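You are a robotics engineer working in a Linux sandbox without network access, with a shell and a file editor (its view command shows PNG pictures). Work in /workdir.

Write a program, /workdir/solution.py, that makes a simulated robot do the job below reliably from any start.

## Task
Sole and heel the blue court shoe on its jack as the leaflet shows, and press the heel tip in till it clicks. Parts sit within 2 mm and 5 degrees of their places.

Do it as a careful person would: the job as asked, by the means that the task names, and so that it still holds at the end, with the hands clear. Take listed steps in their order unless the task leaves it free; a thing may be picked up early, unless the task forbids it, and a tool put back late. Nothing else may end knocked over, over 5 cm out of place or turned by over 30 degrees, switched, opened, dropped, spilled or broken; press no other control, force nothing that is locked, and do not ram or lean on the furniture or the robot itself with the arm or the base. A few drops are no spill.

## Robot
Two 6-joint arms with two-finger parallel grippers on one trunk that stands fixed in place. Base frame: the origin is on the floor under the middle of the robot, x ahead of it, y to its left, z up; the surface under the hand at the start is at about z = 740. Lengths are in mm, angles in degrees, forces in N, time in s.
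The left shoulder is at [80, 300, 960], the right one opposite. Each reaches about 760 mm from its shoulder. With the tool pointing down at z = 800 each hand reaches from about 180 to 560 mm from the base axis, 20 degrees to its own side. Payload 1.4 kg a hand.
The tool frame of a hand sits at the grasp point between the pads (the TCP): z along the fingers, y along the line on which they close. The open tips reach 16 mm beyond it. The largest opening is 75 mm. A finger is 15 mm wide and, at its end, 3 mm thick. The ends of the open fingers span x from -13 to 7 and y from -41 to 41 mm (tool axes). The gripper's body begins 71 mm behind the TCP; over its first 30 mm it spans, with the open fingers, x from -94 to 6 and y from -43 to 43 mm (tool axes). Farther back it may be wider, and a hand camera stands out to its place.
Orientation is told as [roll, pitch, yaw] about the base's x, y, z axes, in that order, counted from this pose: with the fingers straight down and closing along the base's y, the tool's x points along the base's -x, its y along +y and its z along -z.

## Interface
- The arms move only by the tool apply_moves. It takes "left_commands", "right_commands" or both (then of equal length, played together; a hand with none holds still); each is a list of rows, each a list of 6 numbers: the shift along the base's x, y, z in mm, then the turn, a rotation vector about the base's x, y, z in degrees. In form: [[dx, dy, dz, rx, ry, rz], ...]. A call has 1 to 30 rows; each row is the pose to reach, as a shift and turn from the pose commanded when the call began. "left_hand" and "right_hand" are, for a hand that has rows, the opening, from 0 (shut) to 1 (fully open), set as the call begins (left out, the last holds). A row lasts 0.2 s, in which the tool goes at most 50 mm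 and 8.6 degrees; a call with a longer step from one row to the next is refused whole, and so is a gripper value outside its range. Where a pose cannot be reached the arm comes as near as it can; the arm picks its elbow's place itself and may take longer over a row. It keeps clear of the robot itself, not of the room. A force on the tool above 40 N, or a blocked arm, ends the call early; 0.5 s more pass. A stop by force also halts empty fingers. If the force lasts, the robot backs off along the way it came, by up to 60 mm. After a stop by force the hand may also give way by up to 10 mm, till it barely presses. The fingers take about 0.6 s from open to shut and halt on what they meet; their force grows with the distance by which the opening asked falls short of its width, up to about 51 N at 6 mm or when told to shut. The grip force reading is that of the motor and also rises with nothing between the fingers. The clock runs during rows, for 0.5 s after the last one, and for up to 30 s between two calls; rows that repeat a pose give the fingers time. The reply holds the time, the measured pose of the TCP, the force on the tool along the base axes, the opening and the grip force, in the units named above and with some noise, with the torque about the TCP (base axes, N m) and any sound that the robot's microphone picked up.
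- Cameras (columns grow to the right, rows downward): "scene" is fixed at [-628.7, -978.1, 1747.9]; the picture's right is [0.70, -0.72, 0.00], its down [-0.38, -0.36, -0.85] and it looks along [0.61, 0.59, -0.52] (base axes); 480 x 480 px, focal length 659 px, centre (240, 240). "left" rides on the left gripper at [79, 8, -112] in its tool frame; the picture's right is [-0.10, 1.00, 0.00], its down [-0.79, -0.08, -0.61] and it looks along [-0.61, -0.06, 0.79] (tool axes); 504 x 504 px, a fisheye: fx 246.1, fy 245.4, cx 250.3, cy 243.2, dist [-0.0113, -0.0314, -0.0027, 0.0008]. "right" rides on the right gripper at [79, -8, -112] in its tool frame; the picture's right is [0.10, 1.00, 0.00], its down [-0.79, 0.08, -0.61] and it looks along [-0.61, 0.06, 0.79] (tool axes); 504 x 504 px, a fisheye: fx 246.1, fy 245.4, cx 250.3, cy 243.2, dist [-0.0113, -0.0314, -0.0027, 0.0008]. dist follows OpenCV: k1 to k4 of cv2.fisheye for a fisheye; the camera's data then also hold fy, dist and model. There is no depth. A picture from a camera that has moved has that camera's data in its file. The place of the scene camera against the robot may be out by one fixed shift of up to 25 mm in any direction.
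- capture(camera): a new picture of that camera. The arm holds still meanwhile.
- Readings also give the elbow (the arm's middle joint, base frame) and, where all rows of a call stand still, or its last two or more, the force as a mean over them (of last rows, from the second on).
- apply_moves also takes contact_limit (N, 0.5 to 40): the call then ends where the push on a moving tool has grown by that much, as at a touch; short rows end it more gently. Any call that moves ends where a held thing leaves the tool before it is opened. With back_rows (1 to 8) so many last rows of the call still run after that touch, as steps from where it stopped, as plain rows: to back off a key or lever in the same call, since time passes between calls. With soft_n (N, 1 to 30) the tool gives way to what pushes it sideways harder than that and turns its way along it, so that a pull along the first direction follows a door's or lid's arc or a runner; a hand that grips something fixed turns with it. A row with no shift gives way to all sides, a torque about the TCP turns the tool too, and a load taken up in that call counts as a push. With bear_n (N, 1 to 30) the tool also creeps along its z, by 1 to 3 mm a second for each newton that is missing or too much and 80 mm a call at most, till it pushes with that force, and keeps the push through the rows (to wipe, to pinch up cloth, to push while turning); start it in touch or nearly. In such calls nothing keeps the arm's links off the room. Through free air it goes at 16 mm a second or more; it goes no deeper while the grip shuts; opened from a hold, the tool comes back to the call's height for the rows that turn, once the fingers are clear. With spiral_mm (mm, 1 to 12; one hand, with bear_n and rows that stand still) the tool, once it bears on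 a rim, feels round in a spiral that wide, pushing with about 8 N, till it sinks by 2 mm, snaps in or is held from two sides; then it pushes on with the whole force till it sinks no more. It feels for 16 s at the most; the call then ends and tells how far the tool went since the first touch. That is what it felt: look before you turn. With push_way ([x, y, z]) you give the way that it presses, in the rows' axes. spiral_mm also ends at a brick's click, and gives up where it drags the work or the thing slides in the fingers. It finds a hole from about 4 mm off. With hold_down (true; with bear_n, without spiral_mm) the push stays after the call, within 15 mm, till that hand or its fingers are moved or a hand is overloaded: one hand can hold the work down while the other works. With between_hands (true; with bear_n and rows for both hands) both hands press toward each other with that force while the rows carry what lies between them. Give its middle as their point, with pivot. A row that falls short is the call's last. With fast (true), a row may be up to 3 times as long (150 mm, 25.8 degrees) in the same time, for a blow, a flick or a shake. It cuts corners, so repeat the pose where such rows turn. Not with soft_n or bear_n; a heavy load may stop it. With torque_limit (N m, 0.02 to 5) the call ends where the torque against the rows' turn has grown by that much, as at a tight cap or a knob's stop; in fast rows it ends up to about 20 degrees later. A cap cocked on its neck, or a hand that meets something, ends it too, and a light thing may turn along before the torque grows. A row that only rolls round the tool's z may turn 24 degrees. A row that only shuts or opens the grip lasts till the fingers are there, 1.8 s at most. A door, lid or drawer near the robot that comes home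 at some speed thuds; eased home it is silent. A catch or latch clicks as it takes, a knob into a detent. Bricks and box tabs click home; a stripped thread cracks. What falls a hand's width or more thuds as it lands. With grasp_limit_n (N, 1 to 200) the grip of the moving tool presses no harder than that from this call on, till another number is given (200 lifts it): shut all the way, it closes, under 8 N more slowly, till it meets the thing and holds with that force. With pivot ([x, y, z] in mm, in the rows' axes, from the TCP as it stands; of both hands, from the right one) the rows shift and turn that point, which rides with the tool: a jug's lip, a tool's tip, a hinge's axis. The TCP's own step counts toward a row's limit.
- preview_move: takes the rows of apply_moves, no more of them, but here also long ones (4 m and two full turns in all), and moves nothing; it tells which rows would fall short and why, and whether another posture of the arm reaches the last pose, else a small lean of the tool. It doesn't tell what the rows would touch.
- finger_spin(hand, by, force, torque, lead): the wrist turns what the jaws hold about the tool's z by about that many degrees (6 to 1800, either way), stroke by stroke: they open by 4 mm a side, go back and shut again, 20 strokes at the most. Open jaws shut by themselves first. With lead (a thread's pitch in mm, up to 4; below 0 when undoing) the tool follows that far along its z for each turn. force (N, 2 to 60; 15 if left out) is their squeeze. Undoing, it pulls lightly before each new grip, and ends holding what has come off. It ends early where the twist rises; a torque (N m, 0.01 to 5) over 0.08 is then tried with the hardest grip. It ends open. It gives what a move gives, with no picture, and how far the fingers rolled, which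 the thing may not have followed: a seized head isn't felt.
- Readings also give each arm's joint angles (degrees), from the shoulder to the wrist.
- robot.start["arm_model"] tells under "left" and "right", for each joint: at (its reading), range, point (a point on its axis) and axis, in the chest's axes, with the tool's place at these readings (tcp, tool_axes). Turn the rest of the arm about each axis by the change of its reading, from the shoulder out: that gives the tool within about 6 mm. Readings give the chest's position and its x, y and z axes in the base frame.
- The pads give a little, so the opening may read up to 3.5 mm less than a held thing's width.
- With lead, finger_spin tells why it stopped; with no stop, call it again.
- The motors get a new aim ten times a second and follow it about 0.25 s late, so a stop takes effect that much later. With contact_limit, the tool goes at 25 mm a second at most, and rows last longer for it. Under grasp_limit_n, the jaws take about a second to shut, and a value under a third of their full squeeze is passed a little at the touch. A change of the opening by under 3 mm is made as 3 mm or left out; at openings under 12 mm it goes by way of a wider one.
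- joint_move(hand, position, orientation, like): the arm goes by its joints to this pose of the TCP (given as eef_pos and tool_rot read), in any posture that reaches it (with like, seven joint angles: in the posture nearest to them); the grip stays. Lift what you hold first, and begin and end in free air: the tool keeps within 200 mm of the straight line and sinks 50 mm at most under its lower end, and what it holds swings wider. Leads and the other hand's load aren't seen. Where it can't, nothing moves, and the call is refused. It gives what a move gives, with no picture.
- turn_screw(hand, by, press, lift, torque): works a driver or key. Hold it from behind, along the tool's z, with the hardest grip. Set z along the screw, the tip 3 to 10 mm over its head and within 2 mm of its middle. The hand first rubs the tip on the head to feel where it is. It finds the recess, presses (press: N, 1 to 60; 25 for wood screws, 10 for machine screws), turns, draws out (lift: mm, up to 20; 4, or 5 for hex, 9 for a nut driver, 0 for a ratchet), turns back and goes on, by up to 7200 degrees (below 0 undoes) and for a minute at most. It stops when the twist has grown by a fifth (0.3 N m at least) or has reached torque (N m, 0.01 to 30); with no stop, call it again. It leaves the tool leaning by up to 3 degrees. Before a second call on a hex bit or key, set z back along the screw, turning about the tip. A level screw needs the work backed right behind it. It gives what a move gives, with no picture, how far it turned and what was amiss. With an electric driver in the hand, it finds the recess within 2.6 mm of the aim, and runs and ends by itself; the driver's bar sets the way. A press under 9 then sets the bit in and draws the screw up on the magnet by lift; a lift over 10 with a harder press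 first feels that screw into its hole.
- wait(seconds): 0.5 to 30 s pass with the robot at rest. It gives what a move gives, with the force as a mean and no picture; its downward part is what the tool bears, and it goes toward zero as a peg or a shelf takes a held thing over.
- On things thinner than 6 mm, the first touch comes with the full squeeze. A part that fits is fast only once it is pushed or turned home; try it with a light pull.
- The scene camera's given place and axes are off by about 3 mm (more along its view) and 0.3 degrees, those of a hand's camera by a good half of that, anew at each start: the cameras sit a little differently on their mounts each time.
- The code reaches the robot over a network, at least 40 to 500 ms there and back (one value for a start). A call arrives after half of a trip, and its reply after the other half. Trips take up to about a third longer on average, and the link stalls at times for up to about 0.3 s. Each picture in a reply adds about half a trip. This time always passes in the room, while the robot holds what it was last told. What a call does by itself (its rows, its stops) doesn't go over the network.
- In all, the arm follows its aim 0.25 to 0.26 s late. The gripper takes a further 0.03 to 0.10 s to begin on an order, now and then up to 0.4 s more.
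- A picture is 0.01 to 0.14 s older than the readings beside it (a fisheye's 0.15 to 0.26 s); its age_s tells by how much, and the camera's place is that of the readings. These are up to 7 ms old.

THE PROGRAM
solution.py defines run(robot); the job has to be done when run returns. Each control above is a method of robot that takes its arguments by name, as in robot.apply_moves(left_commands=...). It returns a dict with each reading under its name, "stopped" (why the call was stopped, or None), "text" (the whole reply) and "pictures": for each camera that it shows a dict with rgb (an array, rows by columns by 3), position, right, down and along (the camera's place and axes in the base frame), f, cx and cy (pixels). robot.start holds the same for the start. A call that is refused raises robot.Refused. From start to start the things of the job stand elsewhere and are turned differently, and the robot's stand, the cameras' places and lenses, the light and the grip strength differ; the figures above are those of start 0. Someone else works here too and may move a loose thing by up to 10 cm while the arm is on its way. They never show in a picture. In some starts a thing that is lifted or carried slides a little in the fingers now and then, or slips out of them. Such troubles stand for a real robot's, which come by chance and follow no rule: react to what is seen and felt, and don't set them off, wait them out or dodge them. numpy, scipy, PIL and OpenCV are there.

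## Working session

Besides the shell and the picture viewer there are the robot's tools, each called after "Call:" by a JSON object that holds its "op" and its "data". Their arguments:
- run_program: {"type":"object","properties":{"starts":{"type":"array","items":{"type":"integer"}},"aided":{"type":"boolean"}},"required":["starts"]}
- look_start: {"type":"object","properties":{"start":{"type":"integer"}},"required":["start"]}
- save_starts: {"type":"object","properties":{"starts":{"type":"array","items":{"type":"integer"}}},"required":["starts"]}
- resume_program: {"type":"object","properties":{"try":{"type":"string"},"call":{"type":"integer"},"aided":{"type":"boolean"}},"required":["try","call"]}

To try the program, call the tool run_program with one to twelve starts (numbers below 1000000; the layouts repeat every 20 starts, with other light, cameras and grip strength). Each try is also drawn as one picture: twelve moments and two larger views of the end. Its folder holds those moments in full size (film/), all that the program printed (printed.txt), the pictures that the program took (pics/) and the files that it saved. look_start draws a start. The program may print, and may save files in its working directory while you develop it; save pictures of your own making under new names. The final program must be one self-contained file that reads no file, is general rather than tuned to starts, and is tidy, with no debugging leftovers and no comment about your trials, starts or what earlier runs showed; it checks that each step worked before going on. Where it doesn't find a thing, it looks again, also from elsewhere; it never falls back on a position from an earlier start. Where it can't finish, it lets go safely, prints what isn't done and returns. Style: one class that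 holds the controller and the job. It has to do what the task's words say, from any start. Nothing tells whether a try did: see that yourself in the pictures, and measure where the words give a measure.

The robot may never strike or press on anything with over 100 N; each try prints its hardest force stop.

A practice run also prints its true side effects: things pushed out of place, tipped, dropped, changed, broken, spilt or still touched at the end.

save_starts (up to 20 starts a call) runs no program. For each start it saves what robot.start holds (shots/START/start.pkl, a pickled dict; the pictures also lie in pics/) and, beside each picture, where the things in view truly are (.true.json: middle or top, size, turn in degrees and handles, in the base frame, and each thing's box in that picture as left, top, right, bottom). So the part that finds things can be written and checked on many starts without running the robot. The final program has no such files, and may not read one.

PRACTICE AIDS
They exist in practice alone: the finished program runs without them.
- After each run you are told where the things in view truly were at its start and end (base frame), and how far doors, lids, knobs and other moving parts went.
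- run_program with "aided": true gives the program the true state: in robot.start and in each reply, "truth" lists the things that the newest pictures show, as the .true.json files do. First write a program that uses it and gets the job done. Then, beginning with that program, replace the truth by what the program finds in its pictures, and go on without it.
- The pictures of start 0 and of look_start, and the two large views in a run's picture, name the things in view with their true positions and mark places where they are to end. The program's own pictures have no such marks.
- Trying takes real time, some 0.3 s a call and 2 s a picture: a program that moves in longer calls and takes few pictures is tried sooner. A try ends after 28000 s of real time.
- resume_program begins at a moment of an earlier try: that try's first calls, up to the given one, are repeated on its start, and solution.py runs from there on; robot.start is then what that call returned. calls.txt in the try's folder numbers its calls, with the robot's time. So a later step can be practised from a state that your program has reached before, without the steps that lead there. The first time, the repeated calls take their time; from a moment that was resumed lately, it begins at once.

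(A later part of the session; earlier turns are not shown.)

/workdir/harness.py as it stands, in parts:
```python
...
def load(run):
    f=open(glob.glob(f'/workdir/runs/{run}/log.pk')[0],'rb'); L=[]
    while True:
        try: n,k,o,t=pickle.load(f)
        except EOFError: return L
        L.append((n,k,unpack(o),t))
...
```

```bash
cd /workdir; python3 - <<'E'
import pickle
s=pickle.load(open('shots/0/start.pkl','rb'))
for h in('left','right'): print([ (j['at'],j['range']) for j in s['arm_model'][h]['joints']] if 'joints' in s['arm_model'][h] else s['arm_model'][h])
E
sed -n '/MOUNT shank/,/MOUNT cork/p' runs/015_start4/trace.txt | cut -c1-165 | awk 'NR<75'
```

```text
{'at': [0.0, 26.68, 0.0, 93.17, 59.52, 90.24, -0.26], 'range': [[-148.0, 173.0], [-88.0, 118.0], [0.0, 0.0], [2.0, 175.0], [-88.0, 88.0], [2.0, 178.0], [-118.0, 118.0]], 'point': [[60.0, 300.0, -40.9], [80.0, 300.0, 0.0], [80.0, 300.0, 0.0], [198.5, 300.0, 235.9], [440.9, 300.0, 166.0], [481.2, 300.0, 92.4], [442.1, 300.2, 56.7]], 'axis': [[0.0, 0.0, -1.0], [-0.0001, 1.0, 0.0], [0.0, 0.0, 0.0], [-0.0001, 1.0, 0.0], [-0.0001, 1.0, 0.0], [0.9999, 0.0001, 0.011], [-0.011, -0.0042, 0.9999]], 'slides': [False, False, False, False, False, False, False], 'tcp': [399.5, 300.9, -74.8], 'tool_axes': [[-0.9999, 0.0045, -0.011], [0.0044, 1.0, 0.0042], [0.011, 0.0042, -0.9999]]}
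{'at': [-0.16, 26.77, 0.0, 93.41, 60.23, 89.5, -0.22], 'range': [[-148.0, 173.0], [-88.0, 118.0], [0.0, 0.0], [2.0, 175.0], [-88.0, 88.0], [2.0, 178.0], [-118.0, 118.0]], 'point': [[60.0, -300.0, -40.9], [80.0, -300.0, 0.0], [80.0, -300.0, 0.0], [198.9, -300.4, 235.7], [440.9, -301.0, 164.4], [479.8, -301.2, 90.2], [440.1, -300.8, 55.1]], 'axis': [[0.0, 0.0, 1.0], [0.0028, 1.0, 0.0], [0.0, 0.0, 0.0], [0.0028, 1.0, 0.0], [0.0028, 1.0, 0.0], [-1.0, 0.0028, 0.007], [-0.007, 0.0088, -0.9999]], 'slides': [False, False, False, False, False, False, False], 'tcp': [395.2, -299.6, -75.5], 'tool_axes': [[-1.0, -0.0011, 0.007], [-0.001, 1.0, 0.0088], [-0.007, 0.0088, -0.9999]]}
32 MOUNT shank clock 55.3 real 85
32 ADVANCE shank
32 PICK shank left way [0.50 0.03 -0.87] close [-0.04 1.00 0.02] at [-67 -4 20] width 19.2
33  travel l [529 295 836] miss [-5 3 3] 0.0s
34  look l sho 0.67/73 sha 0.89/118 | at [550 299 779] t0 h1 | T [542.0 294.0 779.0] t0 h1
35   glide l [-1.3 -2.1 -1.2]
36  look l sho 0.72/60 sha 0.89/112 | at [550 299 779] t0 h1 | T [542.0 294.0 779.0] t0 h1
37  fingers l 30.2 -> 29.9 0.0
38   glide l [-1.6 -0.4 -2.0]
39  look l sho 0.76/53 sha 0.84/102 | at [550 299 779] t0 h1 | T [542.0 294.0 779.0] t0 h1
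40   glide l [0.1 0.2 0.2]
41  look l sho 0.81/49 sha 0.84/97 | at [550 299 779] t0 h1 | T [542.0 294.0 779.0] t0 h1
42  fingers l 0.0 -> 18.5 52.1
43   slide l [0.0 -0.6 35.0] miss [-1.7 0.2 -3.1] F [-1 -0 -2]
44  look l sho 0.71/62 sha 0.75/82 | in [1.2 0.3 0.1] [-0 -0 -2] | T [542.0 293.0 811.0] t1 h-1
44 ADVANCE shank
44 FIT shank shoe
45  travel l [550 71 941] miss [-0 2 2] 0.7s
46  look l sho 0.87/321 sha 0.69/81 | in [1.3 0.2 0.2] [-0 -0 -2] off [-1.1 -0.1 69.5 -1.3 0.8 68.9] r[0.0 -0.3 -0.5] | T [563.0 69.0 933.0] t1 h-1
47   glide l [-2.2 -0.2 -3.2]
48  travel r [560 -15 893] miss [1 -6 2] 0.0s
49  look l sho 0.89/313 sha 0.66/81 | in [1.4 0.2 -0.0] [0 -0 -2] off [-2.0 0.7 50.0 -1.8 0.6 50.6] r[0.7 0.4 -0.1] | T [563.0 70.0 914.0] t1 h0
50  look r sho 0.83/306 sha 0.77/165 | in [1.6 0.2 -0.4] [0 0 -2] off [-1.6 0.7 49.9 -1.4 0.6 50.3] r[0.9 0.3 -0.1] | T [563.0 70.0 914.0] t1 h0
51   slide l [1.4 -0.5 -1.4] miss [-0.8 -0.5 -3.0] F [3 -2 0]
52  look l sho 0.88/309 sha 0.66/81 | in [1.6 0.2 -0.4] [0 0 -2] off [-1.2 -1.0 45.3 -1.1 -0.9 45.9] r[-0.1 0.4 -0.0] | T [563.0 68.0 909.0] t0 h0
53  look r sho 0.82/282 sha 0.77/161 | in [1.6 0.2 -0.4] [0 0 -2] off [-1.2 -1.1 45.4 -1.0 -1.0 45.9] r[0.0 0.3 -0.1] | T [563.0 68.0 909.0] t0 h0
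53 THREAD shank
54   glide l [0.3 0.0 -1.0]
55  look l sho 0.88/309 sha 0.57/81 | in [1.7 0.2 -0.5] [0 0 -2] off [0.1 -0.7 43.5 0.1 -0.3 43.7] r[-0.2 0.1 -0.1] | T [564.0 69.0 907.0] t0 h0
56  look r sho 0.85/282 sha 0.78/158 | in [1.6 0.2 -0.4] [0 0 -2] off [0.0 -0.6 43.6 0.1 -0.3 43.7] r[-0.2 0.1 -0.1] | T [564.0 69.0 907.0] t0 h0
57   slide l [-0.1 0.4 -6.9] miss [0.7 0.6 2.0] F [0 0 -0]
58  look l sho 0.86/318 sha 0.62/81 | in [1.6 0.2 -0.4] [0 -0 -2] off [0.4 0.4 38.7 0.5 0.3 39.0] r[-0.1 0.1 0.1] | T [564.0 70.0 903.0] t0 h0
59  look r sho 0.80/296 sha 0.76/152 | in [1.5 0.2 -0.3] [1 -0 -2] off [0.2 0.5 38.9 0.3 0.3 39.0] r[0.3 0.1 0.0] | T [564.0 70.0 903.0] t0 h0
60   slide l [-0.3 -0.3 -23.3] miss [-0.5 -0.7 2.1] F [2 -1 -0]
61  look l sho 0.81/317 sha 0.74/67 | in [1.5 0.2 -0.3] [0 -0 -2] off [-0.3 -0.3 17.6 -0.2 -0.2 17.9] r[-0.0 0.2 -0.1] | T [564.0 69.0 882.0] t0 h0
62  look r sho 0.80/209 sha 0.76/100 | in [1.5 0.2 -0.2] [0 -0 -2] off [-0.3 -0.2 17.6 -0.2 -0.2 17.9] r[0.0 0.2 -0.1] | T [564.0 69.0 882.0] t0 h0
62 THREAD shank
63   glide l [0.3 -0.0 0.9]
64  look l sho 0.80/312 sha 0.77/67 | in [1.5 0.2 -0.2] [0 -0 -2] off [-0.1 -0.2 11.6 -0.1 -0.2 11.7] r[0.1 0.0 -0.0] | T [564.0 69.0 875.0] t0 h0
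65  look r sho 0.84/209 sha 0.78/79 | in [1.5 0.2 -0.2] [0 -0 -2] off [-0.1 -0.2 11.7 -0.1 -0.2 11.7] r[0.2 0.0 -0.0] | T [564.0 69.0 875.0] t0 h0
66   slide l [0.1 0.2 -8.0] miss [-0.2 -0.0 0.9] F [-1 0 -0]
67  look l sho 0.79/313 sha 0.70/66 | in [1.4 0.3 -0.2] [0 -0 -2] off [-0.2 -0.1 4.7 -0.2 -0.1 4.8] r[0.1 0.0 0.0] | T [564.0 69.0 869.0] t0 h0
68  look r sho 0.85/213 sha 0.77/75 | in [1.4 0.2 -0.1] [1 -0 -2] off [-0.3 0.1 4.8 -0.3 -0.1 4.8] r[0.3 -0.0 0.0] | T [564.0 69.0 869.0] t0 h0
69   slide l [0.3 0.1 -6.8] miss [0.8 -0.4 6.2] F [-1 -1 5]
70  look l sho 0.76/310 sha 0.69/63 | in [1.4 0.2 -0.1] [1 -0 -2] off [0.8 -0.4 4.6 0.7 -0.5 4.1] r[0.1 -0.3 0.0] | T [565.0 69.0 868.0] t1 h0
71  look r sho 0.87/213 sha 0.75/73 | in [1.4 0.2 -0.0] [1 -0 -2] off [0.7 -0.3 4.7 0.6 -0.4 4.1] r[0.3 -0.3 -0.0] | T [565.0 69.0 868.0] t1 h0
71 RELEASE shank
72  fingers l 29.5 -> 29.4 0.1
73   slide l [0.0 0.0 35.0] miss [-0.3 -0.5 -4.7] F [1 -0 -1]
74  look l sho 0.84/316 sha 0.50/94 | at [572 73 866] t3 h-0 off [-1.3 -0.1 0.9 -0.1 -0.4 4.9] r[1.2 2.4 -0.2] | T [565.0 69.0 864.0] t0 h0
75  look r sho 0.87/250 sha 0.70/150 | at [572 72 865] t3 h1 off [-0.6 -0.2 1.3 -0.1 -2.5 2.8] r[2.7 1.0 0.6] | T [565.0 69.0 864.0] t0 h0
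75 ADVANCE shank
76  travel r [340 -300 970] miss [3 3 1] 0.0s
76 PICK shank left way [0.54 0.04 -0.84] close [-0.04 1.00 0.02] at [-67 -4 20] width 19.2
77  travel l [551 65 922] miss [2 3 5] 0.0s
78  look l sho 0.88/314 sha 0.75/103 | at [572 73 864] t0 h0 off [-0.6 -0.3 0.5 -0.5 -0.6 0.8] r[0.5 0.2 0.0] | T [565.0 69.0 864.0] t0 h0
79   glide l [-1.4 -1.9 -1.5]
80  look l sho 0.83/341 sha 0.71/87 | at [572 73 864] t0 h0 off [-0.4 -0.3 0.3 -0.3 -0.6 0.5] r[0.1 0.1 0.2] | T [565.0 69.0 864.0] t0 h0
81  fingers l 30.2 -> 30.2 0.0
82   glide l [-0.7 -0.8 0.5]
83  look l sho 0.78/338 sha 0.64/78 | at [572 73 864] t0 h0 off [-0.2 -0.4 0.2 -0.2 -0.6 0.4] r[0.2 0.1 0.1] | T [565.0 69.0 864.0] t0 h0
84   glide l [0.8 -0.5 2.3]
85   glide l [1.3 -0.9 2.3]
86   glide l [2.3 -0.8 1.8]
87   glide l [2.0 -0.9 1.8]
88   glide l [2.1 0.3 1.4]
89   glide l [0.7 0.6 2.4]
90   glide l [3.4 -0.6 1.0]
91   glide l [1.0 -0.1 2.3]
92   glide l [2.4 -1.2 1.4]
93   glide l [3.6 -1.0 0.9]
94  look l sho 0.73/316 sha 0.75/73 | at [573 73 863] t0 h0 off [-0.0 -0.4 0.1 0.0 -0.6 0.2] r[0.1 0.1 0.1] | T [565.0 69.0 864.0] t0 h0
95   glide l [1.0 -0.1 2.4]
96   glide l [2.0 -0.5 1.8]
```

```bash
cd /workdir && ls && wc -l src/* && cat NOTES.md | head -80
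```

```text
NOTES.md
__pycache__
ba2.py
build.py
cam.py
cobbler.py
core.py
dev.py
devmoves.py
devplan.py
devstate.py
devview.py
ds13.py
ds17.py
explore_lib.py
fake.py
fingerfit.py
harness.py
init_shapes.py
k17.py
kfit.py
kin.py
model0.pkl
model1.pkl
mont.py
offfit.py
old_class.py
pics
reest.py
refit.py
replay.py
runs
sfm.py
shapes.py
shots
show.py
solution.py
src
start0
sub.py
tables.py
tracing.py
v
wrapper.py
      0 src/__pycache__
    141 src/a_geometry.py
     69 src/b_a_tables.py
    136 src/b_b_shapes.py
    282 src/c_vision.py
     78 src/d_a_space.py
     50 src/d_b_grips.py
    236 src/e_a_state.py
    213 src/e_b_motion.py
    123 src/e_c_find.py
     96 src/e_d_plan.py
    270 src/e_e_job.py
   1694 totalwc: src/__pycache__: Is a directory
```

```bash
cd /workdir && cat src/e_b_motion.py
```

```text
    # ------------------------------------------------------------ keeping clear

    def obstacles(self):
        return {**self.fixtures, **{name: T for name, T in self.poses.items() if name not in self.holder_of}}

    def distance(self, points, names):
        return np.min([box_distance(name, T, points) for name, T in self.obstacles().items() if name in names], 0)

    def riding(self, hand):
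        """Balls that ride on the tool: gripper, camera, fingers and what is held."""
        held = [carry(self.poses[name], MESH[name].points[::12]) for name, holder in self.holder_of.items() if holder == hand]
        points = np.vstack([finger_points(self.opening[hand])] + held)
        return np.vstack([hand_balls(hand), np.c_[points, np.zeros(len(points))]])

    def arm(self, hand, T=None):
        """The balls that fill an arm as it stands, or as it would stand at a tool pose."""
        return arm_balls(hand, arm_joints(hand, self.pose(hand) if T is None else T), self.riding(hand))

    def free_space(self, centres, radii):
        """The least distance between an arm's balls and the things."""
        return (self.distance(centres, BOXES) - radii).min(-1)

    def clearance(self, hand, q):
        """The least distance between the arm and anything else, for each row of true joint angles."""
        balls = arm_balls(hand, q, self.riding(hand))
        return np.minimum(self.free_space(*balls), arm_gap(balls, self.arm(OTHER[hand])) - 8)

    def room(self, hand, q):
        """Degrees left to the nearest joint limit, for true joint angles."""
        return np.minimum(joint_room(q) + 1, joint_room(q + self.q[hand] - self.true_joints(hand)))

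    def route(self, hand, goal):
        """Corners of a path in true joint angles that keeps clear of everything, or None."""
        ends = np.array([self.true_joints(hand), goal])
        tight = self.clearance(hand, ends) - 3

        def free(a, b):
            path = np.linspace(a, b, 22)
            need = (tight + 35 * np.linalg.norm(path[..., None, :] - ends, axis=-1)).min(-1)
            return (self.clearance(hand, path) > np.minimum(need, 22)).all(0)

        def length(*corners):
            return sum(np.linalg.norm(b - a, axis=-1) for a, b in zip(corners, corners[1:]))

        if free(*ends):
            return [goal]
        lifted = arm_joints(hand, frame(np.outer([40, 80, 130], Z))[:, None] @ arm_chain(hand, ends)[0]).reshape(-1, 6)
        for scatter in (.15, .3, .45, .6):
            via = ends[0] + (goal - ends[0]) * self.random.uniform(0, 1, (300, 1))
            via = np.r_[lifted, via + scatter * (self.random.normal(size=(300, 6)) * [.6, 1, 1, 1, 1, 1] - [0, 1, 0, 0, 0, 0])]
            via = via[(self.room(hand, via) > 2) & (self.clearance(hand, via) > 25)]
            via = via[np.argsort(length(ends[0], via, goal))[:45]]
            if len(via):
                first, last = (free(end + 0 * via, via) for end in ends)
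                if (first & last).any():
                    return [via[first & last][0], goal]
                for a, b in sorted(product(via[first], via[last]), key=lambda ab: length(ends[0], *ab, goal))[:40]:
                    if free(a, b):
                        return [a, b, goal]
        return None

    # ------------------------------------------------------------ moving

    def readings_for(self, hand, T):
        """The joint readings at which the tool truly has this pose."""
        error, _, base = self.errors(hand, arm_joints(hand, T))
        return arm_joints(hand, inverse(base) @ T) - error

    def send(self, hand, aims, opening=None):
        """Command the arm through these joint angles, with more rows where a step is too long. Tells whether all ran."""
        corners, aims = [self.aim[hand]] + list(np.clip(aims, JOINT_LOW - DEG, JOINT_HIGH + DEG)), []
        for a, b in zip(corners, corners[1:]):
            T = arm_chain(hand, np.linspace(a, b, 9))[0]
            steps = max(np.linalg.norm(np.diff(T[:, :3, 3], axis=0), axis=1).max() / 40,
                        np.linalg.norm(rotation_vector(T[1:] @ inverse(T[:-1])), axis=1).max() / 7.5)
            aims += list(np.linspace(a, b, int(8 * steps) + 2)[1:])
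        fingers = {} if opening is None else {hand + '_hand': float(np.clip(opening / 75, 0, 1))}
        for i in range(0, len(aims), 30):
            before, T = arm_chain(hand, self.aim[hand])[0], arm_chain(hand, np.array(aims[i:i + 30]))[0]
            rows = np.c_[T[:, :3, 3] - before[:3, 3], rotation_vector(T @ inverse(before))].tolist()
            reply = self.robot.apply_moves(**{hand + '_commands': rows}, **fingers)
            self.aim[hand] = aims[i:i + 30][-1]
            self.note(reply)
            if reply['stopped']:
                self.aim[hand], self.trust[hand] = self.q[hand], 0
                break
        self.check_grip()
        return not reply['stopped']

    def check_grip(self):
        for name, hand in list(self.holder_of.items()):
            if self.opening[hand] < self.width - 7:
                self.hand_over(name, None)
                raise RuntimeError('the %s has left the fingers' % name)

    def set_fingers(self, hand, opening):
        self.send(hand, [self.aim[hand]] * 2, opening)

    def try_travel(self, hand, goal, opening=None):
        """Go to a tool pose by a free way. Tells whether there was one."""
        corners = self.route(hand, arm_joints(hand, goal))
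        if corners is None:
            return False
        self.bias[hand], self.trust[hand] = np.zeros(6), 0
        if not self.send(hand, np.repeat([self.readings_for(hand, arm_chain(hand, q)[0]) for q in corners], 2, 0), opening):
            raise RuntimeError('the %s arm was stopped on its way' % hand)
        return True

    def travel(self, hand, goal, opening=None):
        if not self.try_travel(hand, goal, opening):
            raise RuntimeError('the %s hand finds no free way' % hand)

    def park(self, hand):
        goal = frame([340, 300 * SIDE[hand], 970]) @ turn(Y, -20) @ DOWN
        if np.linalg.norm(self.pose(hand)[:3, 3] - goal[:3, 3]) > 30:
            self.try_travel(hand, goal, None if hand in self.holder_of.values() else 75)

    def slide(self, hand, goal, step=6):
        """Go straight to a nearby pose, with each joint's aim ahead of it by what its friction takes."""
        start = self.pose(hand)
        twist = twist_of(inverse(start) @ goal)
        shares = np.linspace(0, 1, int(np.linalg.norm(twist[:3]) / step) + 2)[1:-1]
        path = [self.readings_for(hand, T) for T in [start @ screw(twist * share) for share in shares] + [goal]]
        lead = DRAG * np.clip((path[-1] - self.q[hand]) / (.15 * DEG), -1, 1) + self.bias[hand] * (goal[2, 3] < start[2, 3])
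        self.send(hand, [q + lead for q in path + path[-1:]])

    def back_off(self, hand, way):
        self.slide(hand, frame(way) @ self.pose(hand), 8)

    def glide(self, hand, goal, way=Z):
        """Hop back and come in on a pose so that every joint arrives moving, and learn by how much it misses."""
        q, top = (self.readings_for(hand, frame(way * lift) @ goal) for lift in (0, 8))
        side = np.where(np.abs(top - q) > .25 * DEG, np.sign(top - q), -1)
        top = q + side * np.maximum(np.abs(top - q), .25 * DEG)
        aims = [top + side * FRICTION * 1.2] * 2 + [q + (top - q) * share - side * DRAG for share in (.8, .6, .4, .2, 0, 0, 0)]
        if self.send(hand, np.array(aims) + self.bias[hand]):
            self.trust[hand] += 1
            self.bias[hand] = np.clip(self.bias[hand] + (q - self.q[hand]) / min(self.trust[hand] + .5, 3.5), -2 * DEG, 2 * DEG)

    def settle(self, hand, goal, miss, way=Z):
        """Glide to the pose that goal() gives till miss() is under 1, asking a little less each time."""
        for k in range(10):
            self.glide(hand, goal(), way)
            if miss() < 1 + .06 * k:
                break

    # ------------------------------------------------------------ looking

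    def look(self, hand, loose=None):
        """Take a picture and update all that is near. Tells whether the loose thing, which may have moved, was seen."""
        view, seen = prepare(self.robot.capture(camera=hand)['pictures'][hand]), False
        self.stage(view, hand)
        for name in sorted(self.poses, key=lambda name: (name == loose, name != 'shoe', -len(MESH[name].points))):
            if name == loose or np.linalg.norm(self.middle(name) - view.pose[:3, 3]) < 320:
                self.loosen(name, .03, .02)
                seen = self.observe(view, hand, name, name == loose).good and name == loose
        self.views = self.views[-5:] + [view]
        return seen

    def inspect(self, name, hands=SIDE):
        """Look at a part with the cameras that are near it; one of them has to see it."""
        near = [hand for hand in hands if np.linalg.norm(self.pose(hand)[:3, 3] - self.middle(name)) < 230]
        if not any([self.look(hand, name) for hand in near]):
            raise RuntimeError('the %s is not seen where it was' % name)

    def viewpoints(self, hand, target, way, distance, count=1):
        """Tool poses from which the hand's camera sees the target along about this way, the best first."""
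        n, draw = 10000, self.random.uniform
        T = turn(Z, draw(-120, 120, n)) @ turn(Y, draw(-70, 35, n)) @ turn(X, draw(-35, 35, n)) @ DOWN
        up, aside, far = draw(-.05, .6, n), draw(-.4, .4, n), distance * draw(.8, 1.9, n)
        ray = (T[:, :3, :3] @ unit(np.c_[-np.tan(up), aside, np.ones(n)])[..., None])[..., 0]
        T[:, :3, 3] = target - ray * far[:, None] - carry(T, CAMERA[hand][:3, 3])
        q = arm_joints(hand, T)
        cost = ((np.arccos(np.clip(ray @ unit(np.asarray(way, float)), -1, 1)) / (14 * DEG)) ** 2 + (5 * np.log(far / distance)) ** 2
                + ((up - .22) / .3) ** 2 + (aside / .3) ** 2 + np.abs(q - self.q[hand]).sum(1) * .5)
        order, good = np.argsort(cost), []
        order = order[self.room(hand, q[order]) > 3]
        for batch in np.array_split(order, len(order) // 150 + 1):
            sight = target - ray[batch, None] * np.linspace(40, far[batch] - 20, 8).T[..., None]
            free = (ball_distance(sight, *self.arm(OTHER[hand])) > 5) & (self.distance(sight, ('shoe', 'leaflet')) > 2)
            good += list(T[batch[free.all(1) & (self.clearance(hand, q[batch]) > 24)]]) if len(batch) else []
            if len(good) >= count:
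                break
        return good[:count]

    def view(self, hand, target, way, distance):
        """Look at a point from about this way. Tells whether the hand could get there."""
        reached = any(self.try_travel(hand, T, 75) for T in self.viewpoints(hand, np.asarray(target, float), way, distance, 3))
        if reached:
            self.look(hand)
        return reached

    def information(self, hand, T, name):
        """What a picture from this tool pose would tell about a thing's twist."""
        self.stage(self.lens, hand, T)
        edge = outline(self.lens, name, MESH[name], self.pose(name))
        A = (edge.normals[:, None] @ edge.slope)[:, 0]
        return A.T @ (A * edge.weight[:, None])

    def watch(self, name, base, sweep):
        """Bring the free hand's camera to where it best sees a held part meet its base, clear of the other's sweep."""
        holder = self.holder_of[name]
        hand, things = OTHER[holder], (name, base)
        known = [self.information(holder, self.pose(holder), thing) + np.linalg.inv(doubt_about(thing, np.eye(4), 1, 1))
                 for thing in things]
        poses = [T for ahead, down in ((0, .4), (.5, .5), (0, 1), (.7, 1.2), (-.4, .7), (1, .3))
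                 for T in self.viewpoints(hand, self.middle(name), [ahead, -SIDE[hand], -down], 130 + size_of(name) / 4, 2)
                 if all(arm_gap(self.arm(hand, T), self.arm(holder, pose)) > 18 for pose in sweep)]
        slopes = np.vstack([np.c_[np.eye(3), -skew(p)] for p in guide_points(name)])
        poses.sort(key=lambda T: sum(np.trace(slopes @ np.linalg.solve(before + self.information(hand, T, thing), slopes.T))
                                     for before, thing in zip(known, things)))
        return any(self.try_travel(hand, T, 75) for T in poses[:4])
```

```bash
cd /workdir && cat src/e_e_job.py
```

```text
    # ------------------------------------------------------------ picking up and putting down

    def close_on(self, name, hand, grip, width, way):
        """Bring the fingers round a part from this side, guided by the hand's camera, and shut them."""
        def goal(back=0):
            return frame(way * back) @ self.pose(name) @ grip

        def miss():
            now, wanted = (carry(T, 13 * Z) for T in (inverse(self.pose(name)) @ self.pose(hand), grip))
            off = now - wanted - Z * (arch(now[0]) - arch(wanted[0])) * (name in BENT)
            return np.abs(off / [2, 2, GRIPS[name][1]]).max()

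        self.glide(hand, goal(25), way)
        self.inspect(name)
        self.set_fingers(hand, width + 11)
        self.glide(hand, goal(10), way)
        self.inspect(name)
        for _ in range(3):
            self.settle(hand, goal, miss, way)
            self.inspect(name)
            if miss() < 1.4:
                break
        if miss() > 2.2:
            raise RuntimeError('the fingers do not get round the %s' % name)
        self.set_fingers(hand, 0)
        if abs(self.opening[hand] + 1.5 - width) > 5:
            self.set_fingers(hand, width + 11)
            raise RuntimeError('the fingers missed the %s' % name)

    def pick(self, name, hand, grip, width):
        """Take a part from where it lies, or from the other hand, and check that it came along."""
        giver, T = self.holder_of.get(name), self.pose(name) @ grip
        way = -T[:3, 2] if giver else rise(T)
        self.travel(hand, frame(way * 45) @ T, 75)
        self.inspect(name)
        try:
            self.close_on(name, hand, grip, width, way)
        except RuntimeError:
            self.back_off(hand, way * 45)
            raise
        self.hand_over(name, hand)
        self.width = self.opening[hand]
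        self.loosen(name, [1.5, 1.5, .5], [1.5, 1.5, 3])
        self.expect(name, inverse(grip), [99, .7, 99], [99, 99, 3], hand)
        if giver:
            self.set_fingers(giver, self.opening[giver] + 12)
            self.back_off(giver, -50 * self.pose(giver)[:3, 2])
        else:
            self.back_off(hand, way * 35)
        self.inspect(name)

    def fetch(self, name):
        hand, k = self.choose_pick(name)
        grip, width = HOLDS[name].poses[k], HOLDS[name].widths[k]
        floor, _ = self.finger_gaps(name, self.pose(name), Record(poses=grip, widths=width))
        self.park(OTHER[hand])
        self.pick(name, hand, frame(self.pose(name)[2, :3] * max(0, -floor - .3)) @ grip, width)

    def release(self, name):
        hand = self.holder_of[name]
        self.hand_over(name, None)
        self.set_fingers(hand, self.opening[hand] + 11)
        self.loosen(name, 1, 1.5)
        self.back_off(hand, 35 * Z)

    def set_down(self, name, pose):
        hand = self.holder_of[name]
        self.travel(hand, frame(40 * Z) @ pose @ inverse(self.poses[name]))
        for lift in (20, 7):
            self.inspect(name)
            self.glide(hand, frame(lift * Z) @ pose @ inverse(self.poses[name]))
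        self.slide(hand, frame(-3 * Z) @ pose @ inverse(self.poses[name]), 3)
        self.release(name)
        self.inspect(name)
        self.rest_level(name)

    def pass_on(self, name):
        """Take the held part a step further: to the shoe, else to a stop, else to the other hand."""
        hand, grips, targets = self.holder_of[name], HOLDS[name], self.targets(name)
        held = Record(poses=inverse(self.poses[name])[None], widths=np.array([self.width + 1.5]))
        costs = self.onward(hand, name, held, targets, 2)[:, 0]
        self.park(OTHER[hand])
        if np.isfinite(costs.min()):
            target = targets[costs.argmin()]
            return self.fit(name, target.base, target.seat) if target.base else self.set_down(name, target.pose)
        later = self.onward(OTHER[hand], name, grips, targets).min(0)
        cost, pose, k = self.meeting(name, hand, held.poses[0], held.widths[0], later)
        if np.isinf(cost):
            return self.put_aside(name)
        self.travel(hand, pose @ held.poses[0])
        self.inspect(name)
        return self.pick(name, OTHER[hand], grips.poses[k], grips.widths[k])

    def put_aside(self, name):
        """Lay a held part on a free spot of the board or the bench, whichever way up it is held."""
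        hand, draw, n = self.holder_of[name], self.random.uniform, 4000
        T = turn(Z, draw(-90, 90, n)) @ turn(Y, draw(-50, 20, n)) @ DOWN
        points = carry(T @ self.poses[name], MESH[name].points[::9])
        spots = carry(self.pose('shoe'), np.c_[draw(-170, -20, n), draw(80, 290, n) * SIDE[hand], np.zeros(n)]) * [1, 1, 0]
        T[:, :3, 3] = spots - points.mean(1) * [1, 1, 0] + np.outer(TABLE + 22 - points[..., 2].min(1), Z)
        q = arm_joints(hand, T)
        i = np.flatnonzero(self.room(hand, q) > 4)[:600]
        self.travel(hand, frame(25 * Z) @ T[i[(self.clearance(hand, q[i]) - tilt(T[i] @ self.poses[name]) / 30).argmax()]])
        self.back_off(hand, -Z * self.distance(carry(self.pose(name), MESH[name].points), BOXES).min())
        self.release(name)
        raise RuntimeError('the %s had to be laid aside' % name)

    # ------------------------------------------------------------ fitting

    def offsets(self, name, base='shoe', seat=np.eye(4)):
        """Where a part's guide points lie against their places."""
        points = guide_points(name)
        return carry(inverse(self.pose(base)) @ self.pose(name), points) - carry(seat, points)

    def in_place(self, name, lift=0):
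        off, angle = self.offsets(name), np.linalg.norm(rotation_vector(inverse(self.pose('shoe')) @ self.pose(name)))
        return np.linalg.norm(off[:, :2], axis=1).max() < 1.7 and -2.5 < off[:, 2].max() < 1.7 + lift and angle < 4

    def overhang(self, name):
        """How far the fingertips stand out under the part that they hold."""
        tips = carry(inverse(self.poses[name]), finger_points(self.width))
        return FACES[name][0] - (tips[:, 2] - arch(tips[:, 0])).min()

    def thread(self, name, lift, goal, offsets):
        """Line a held part up just above the post or the pins that it meets at this lift, and lower it over them."""
        def miss():
            off = offsets() - hover
            return max(np.linalg.norm(off[:, :2], axis=1).max() / .6, abs(off[:, 2].mean()) / 1.6)

        hand = self.holder_of[name]
        for attempt in range(7):
            hover = carry(turn(Z, 144 * attempt), [.8 * (attempt > 1), 0, lift + 2.5])
            for _ in range(3):
                self.settle(hand, lambda: goal(hover), miss)
                self.inspect(name)
                if miss() < 1.4:
                    break
            self.slide(hand, goal(hover - 7.5 * Z), 2.5)
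            self.loosen(name, .3, 1)
            self.inspect(name)
            if offsets()[:, 2].max() < max(lift - 1.3, self.overhang(name) + 1):
                return
            self.back_off(hand, 8 * Z)
            self.inspect(name)
        raise RuntimeError('the %s does not go on' % name)

    def fit(self, name, base, seat):
        """Thread the held part on the shoe (or the tip into its holder) and let go of it on its seat."""
        def goal(shift):
            return self.pose(base) @ frame(shift) @ seat @ inverse(self.poses[name])

        hand, lifts = self.holder_of[name], GUIDES[name][1]
        self.travel(hand, goal((lifts[0] + 25) * Z))
        self.inspect(name)
        self.glide(hand, goal((lifts[0] + 12) * Z))
        self.watch(name, base, [goal(0 * Z), goal(max(45, lifts[0] + 25) * Z)])
        self.inspect(name)
        self.clicked = False
        for lift in lifts:
            self.slide(hand, goal((lift + 7) * Z))
            self.inspect(name)
            self.thread(name, lift, goal, lambda: self.offsets(name, base, seat))
        for depth in (2, 4, 7):
            self.slide(hand, goal(-depth * Z), 4)
            self.inspect(name)
            if self.offsets(name, base, seat)[:, 2].max() < max(2.5, self.overhang(name) + 3.5):
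                break
        if name == 'tip' and base == 'shoe' and self.in_place(name, 11):
            self.press(hand)
        self.release(name)
        self.inspect(name)

    def press(self, hand):
        """Push straight down, harder step by step, till a click is heard; then ease off."""
        q, height = self.q[hand], self.pose(hand)[2, 3]
        T, points, axes = arm_chain(hand, q)
        give = np.cross(axes, T[:3, 3] - points) @ -Z / STIFFNESS
        for force in range(6, 39, 4):
            if self.clicked or not self.send(hand, [q + give * force] * 3) or self.pose(hand)[2, 3] < height - 20:
                break
        self.send(hand, np.linspace(self.aim[hand], self.q[hand], 5)[1:])

    def press_tip(self):
        """Press the tip, which stands in the post, home with shut fingers."""
        top = frame(FACES['tip'][1] * Z)
        poses = np.array([top @ turn(Z, angle) @ pointing(lean, .5) for angle in range(-60, 61, 20) for lean in range(0, 56, 5)])
        pushes = Record(poses=poses, widths=np.zeros(len(poses)))
        costs = {hand: self.grip_costs(hand, 'tip', pushes, self.pose('tip'), 30) + tilt(poses @ DOWN) / 10 for hand in SIDE}
        hand = min(SIDE, key=lambda hand: costs[hand].min())
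        if np.isinf(costs[hand].min()):
            raise RuntimeError('no hand reaches the tip')
        push = poses[costs[hand].argmin()]
        self.park(OTHER[hand])
        self.travel(hand, frame(30 * Z) @ self.pose('tip') @ push, 0)
        for lift in (12, 4, 4):
            self.look(hand)
            self.glide(hand, frame(lift * Z) @ self.pose('tip') @ push)
        self.slide(hand, frame(-3 * Z) @ self.pose('tip') @ push, 3)
        self.press(hand)
        self.back_off(hand, 35 * Z)
        self.set_fingers(hand, 75)
        self.loosen('tip', [.3, .3, 3], 1.5)
        self.inspect('tip')

    # ------------------------------------------------------------ the job

    def retreat(self):
        """Lift any hand that is close to something."""
        for hand in SIDE:
            if self.free_space(*self.arm(hand)) < 15:
                self.back_off(hand, 45 * Z)

    def advance(self, name):
        """Do what a part needs next. Tells whether it needed nothing more."""
        if name in self.holder_of:
            self.pass_on(name)
        elif name == 'tip' and self.clicked and np.abs(self.offsets(name)).max() < 5:
            return True
        elif not self.in_place(name, 11 * (name == 'tip')):
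            self.fetch(name)
        elif name == 'tip':
            self.press_tip()
        else:
            return True
        return False

    def mount(self, name):
        """Get a part to its place, starting afresh after each mishap. Tells whether it is there."""
        sure = name in self.poses and name != 'tip'
        for _ in range(16):
            try:
                if not sure:
                    self.retreat()
                    if name in self.holder_of:
                        self.find_in_hand(name)
                    elif not self.find(name):
                        print('The %s is nowhere to be seen.' % name)
                        return False
                sure = True
                if self.advance(name):
                    self.expect(name, np.eye(4), .5, .5, 'shoe')
                    self.done.append(name)
                    return True
            except (RuntimeError, self.robot.Refused) as mishap:
                print('Trying again: %s.' % mishap)
                sure = False
        return False

    def clear_hands(self):
        """Lay down what is still held and take both hands away from the work."""
        for step in [self.retreat] + [partial(self.put_aside, name) for name in self.holder_of] + [partial(self.park, hand) for hand in SIDE] * 2:
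            try:
                step()
            except (RuntimeError, self.robot.Refused) as mishap:
                print('While clearing away: %s.' % mishap)

    def work(self):
        try:
            self.survey()
            all(self.mount(name) for name in PARTS)
        except (RuntimeError, self.robot.Refused) as mishap:
            print('Stopping: %s.' % mishap)
        self.clear_hands()
        left = [name for name in PARTS if name not in self.done]
        print('Not done: %s.' % ', '.join(left) if left else 'The shoe is soled and heeled, and the tip has clicked home.')


def run(robot):
    Cobbler(robot).work()
```

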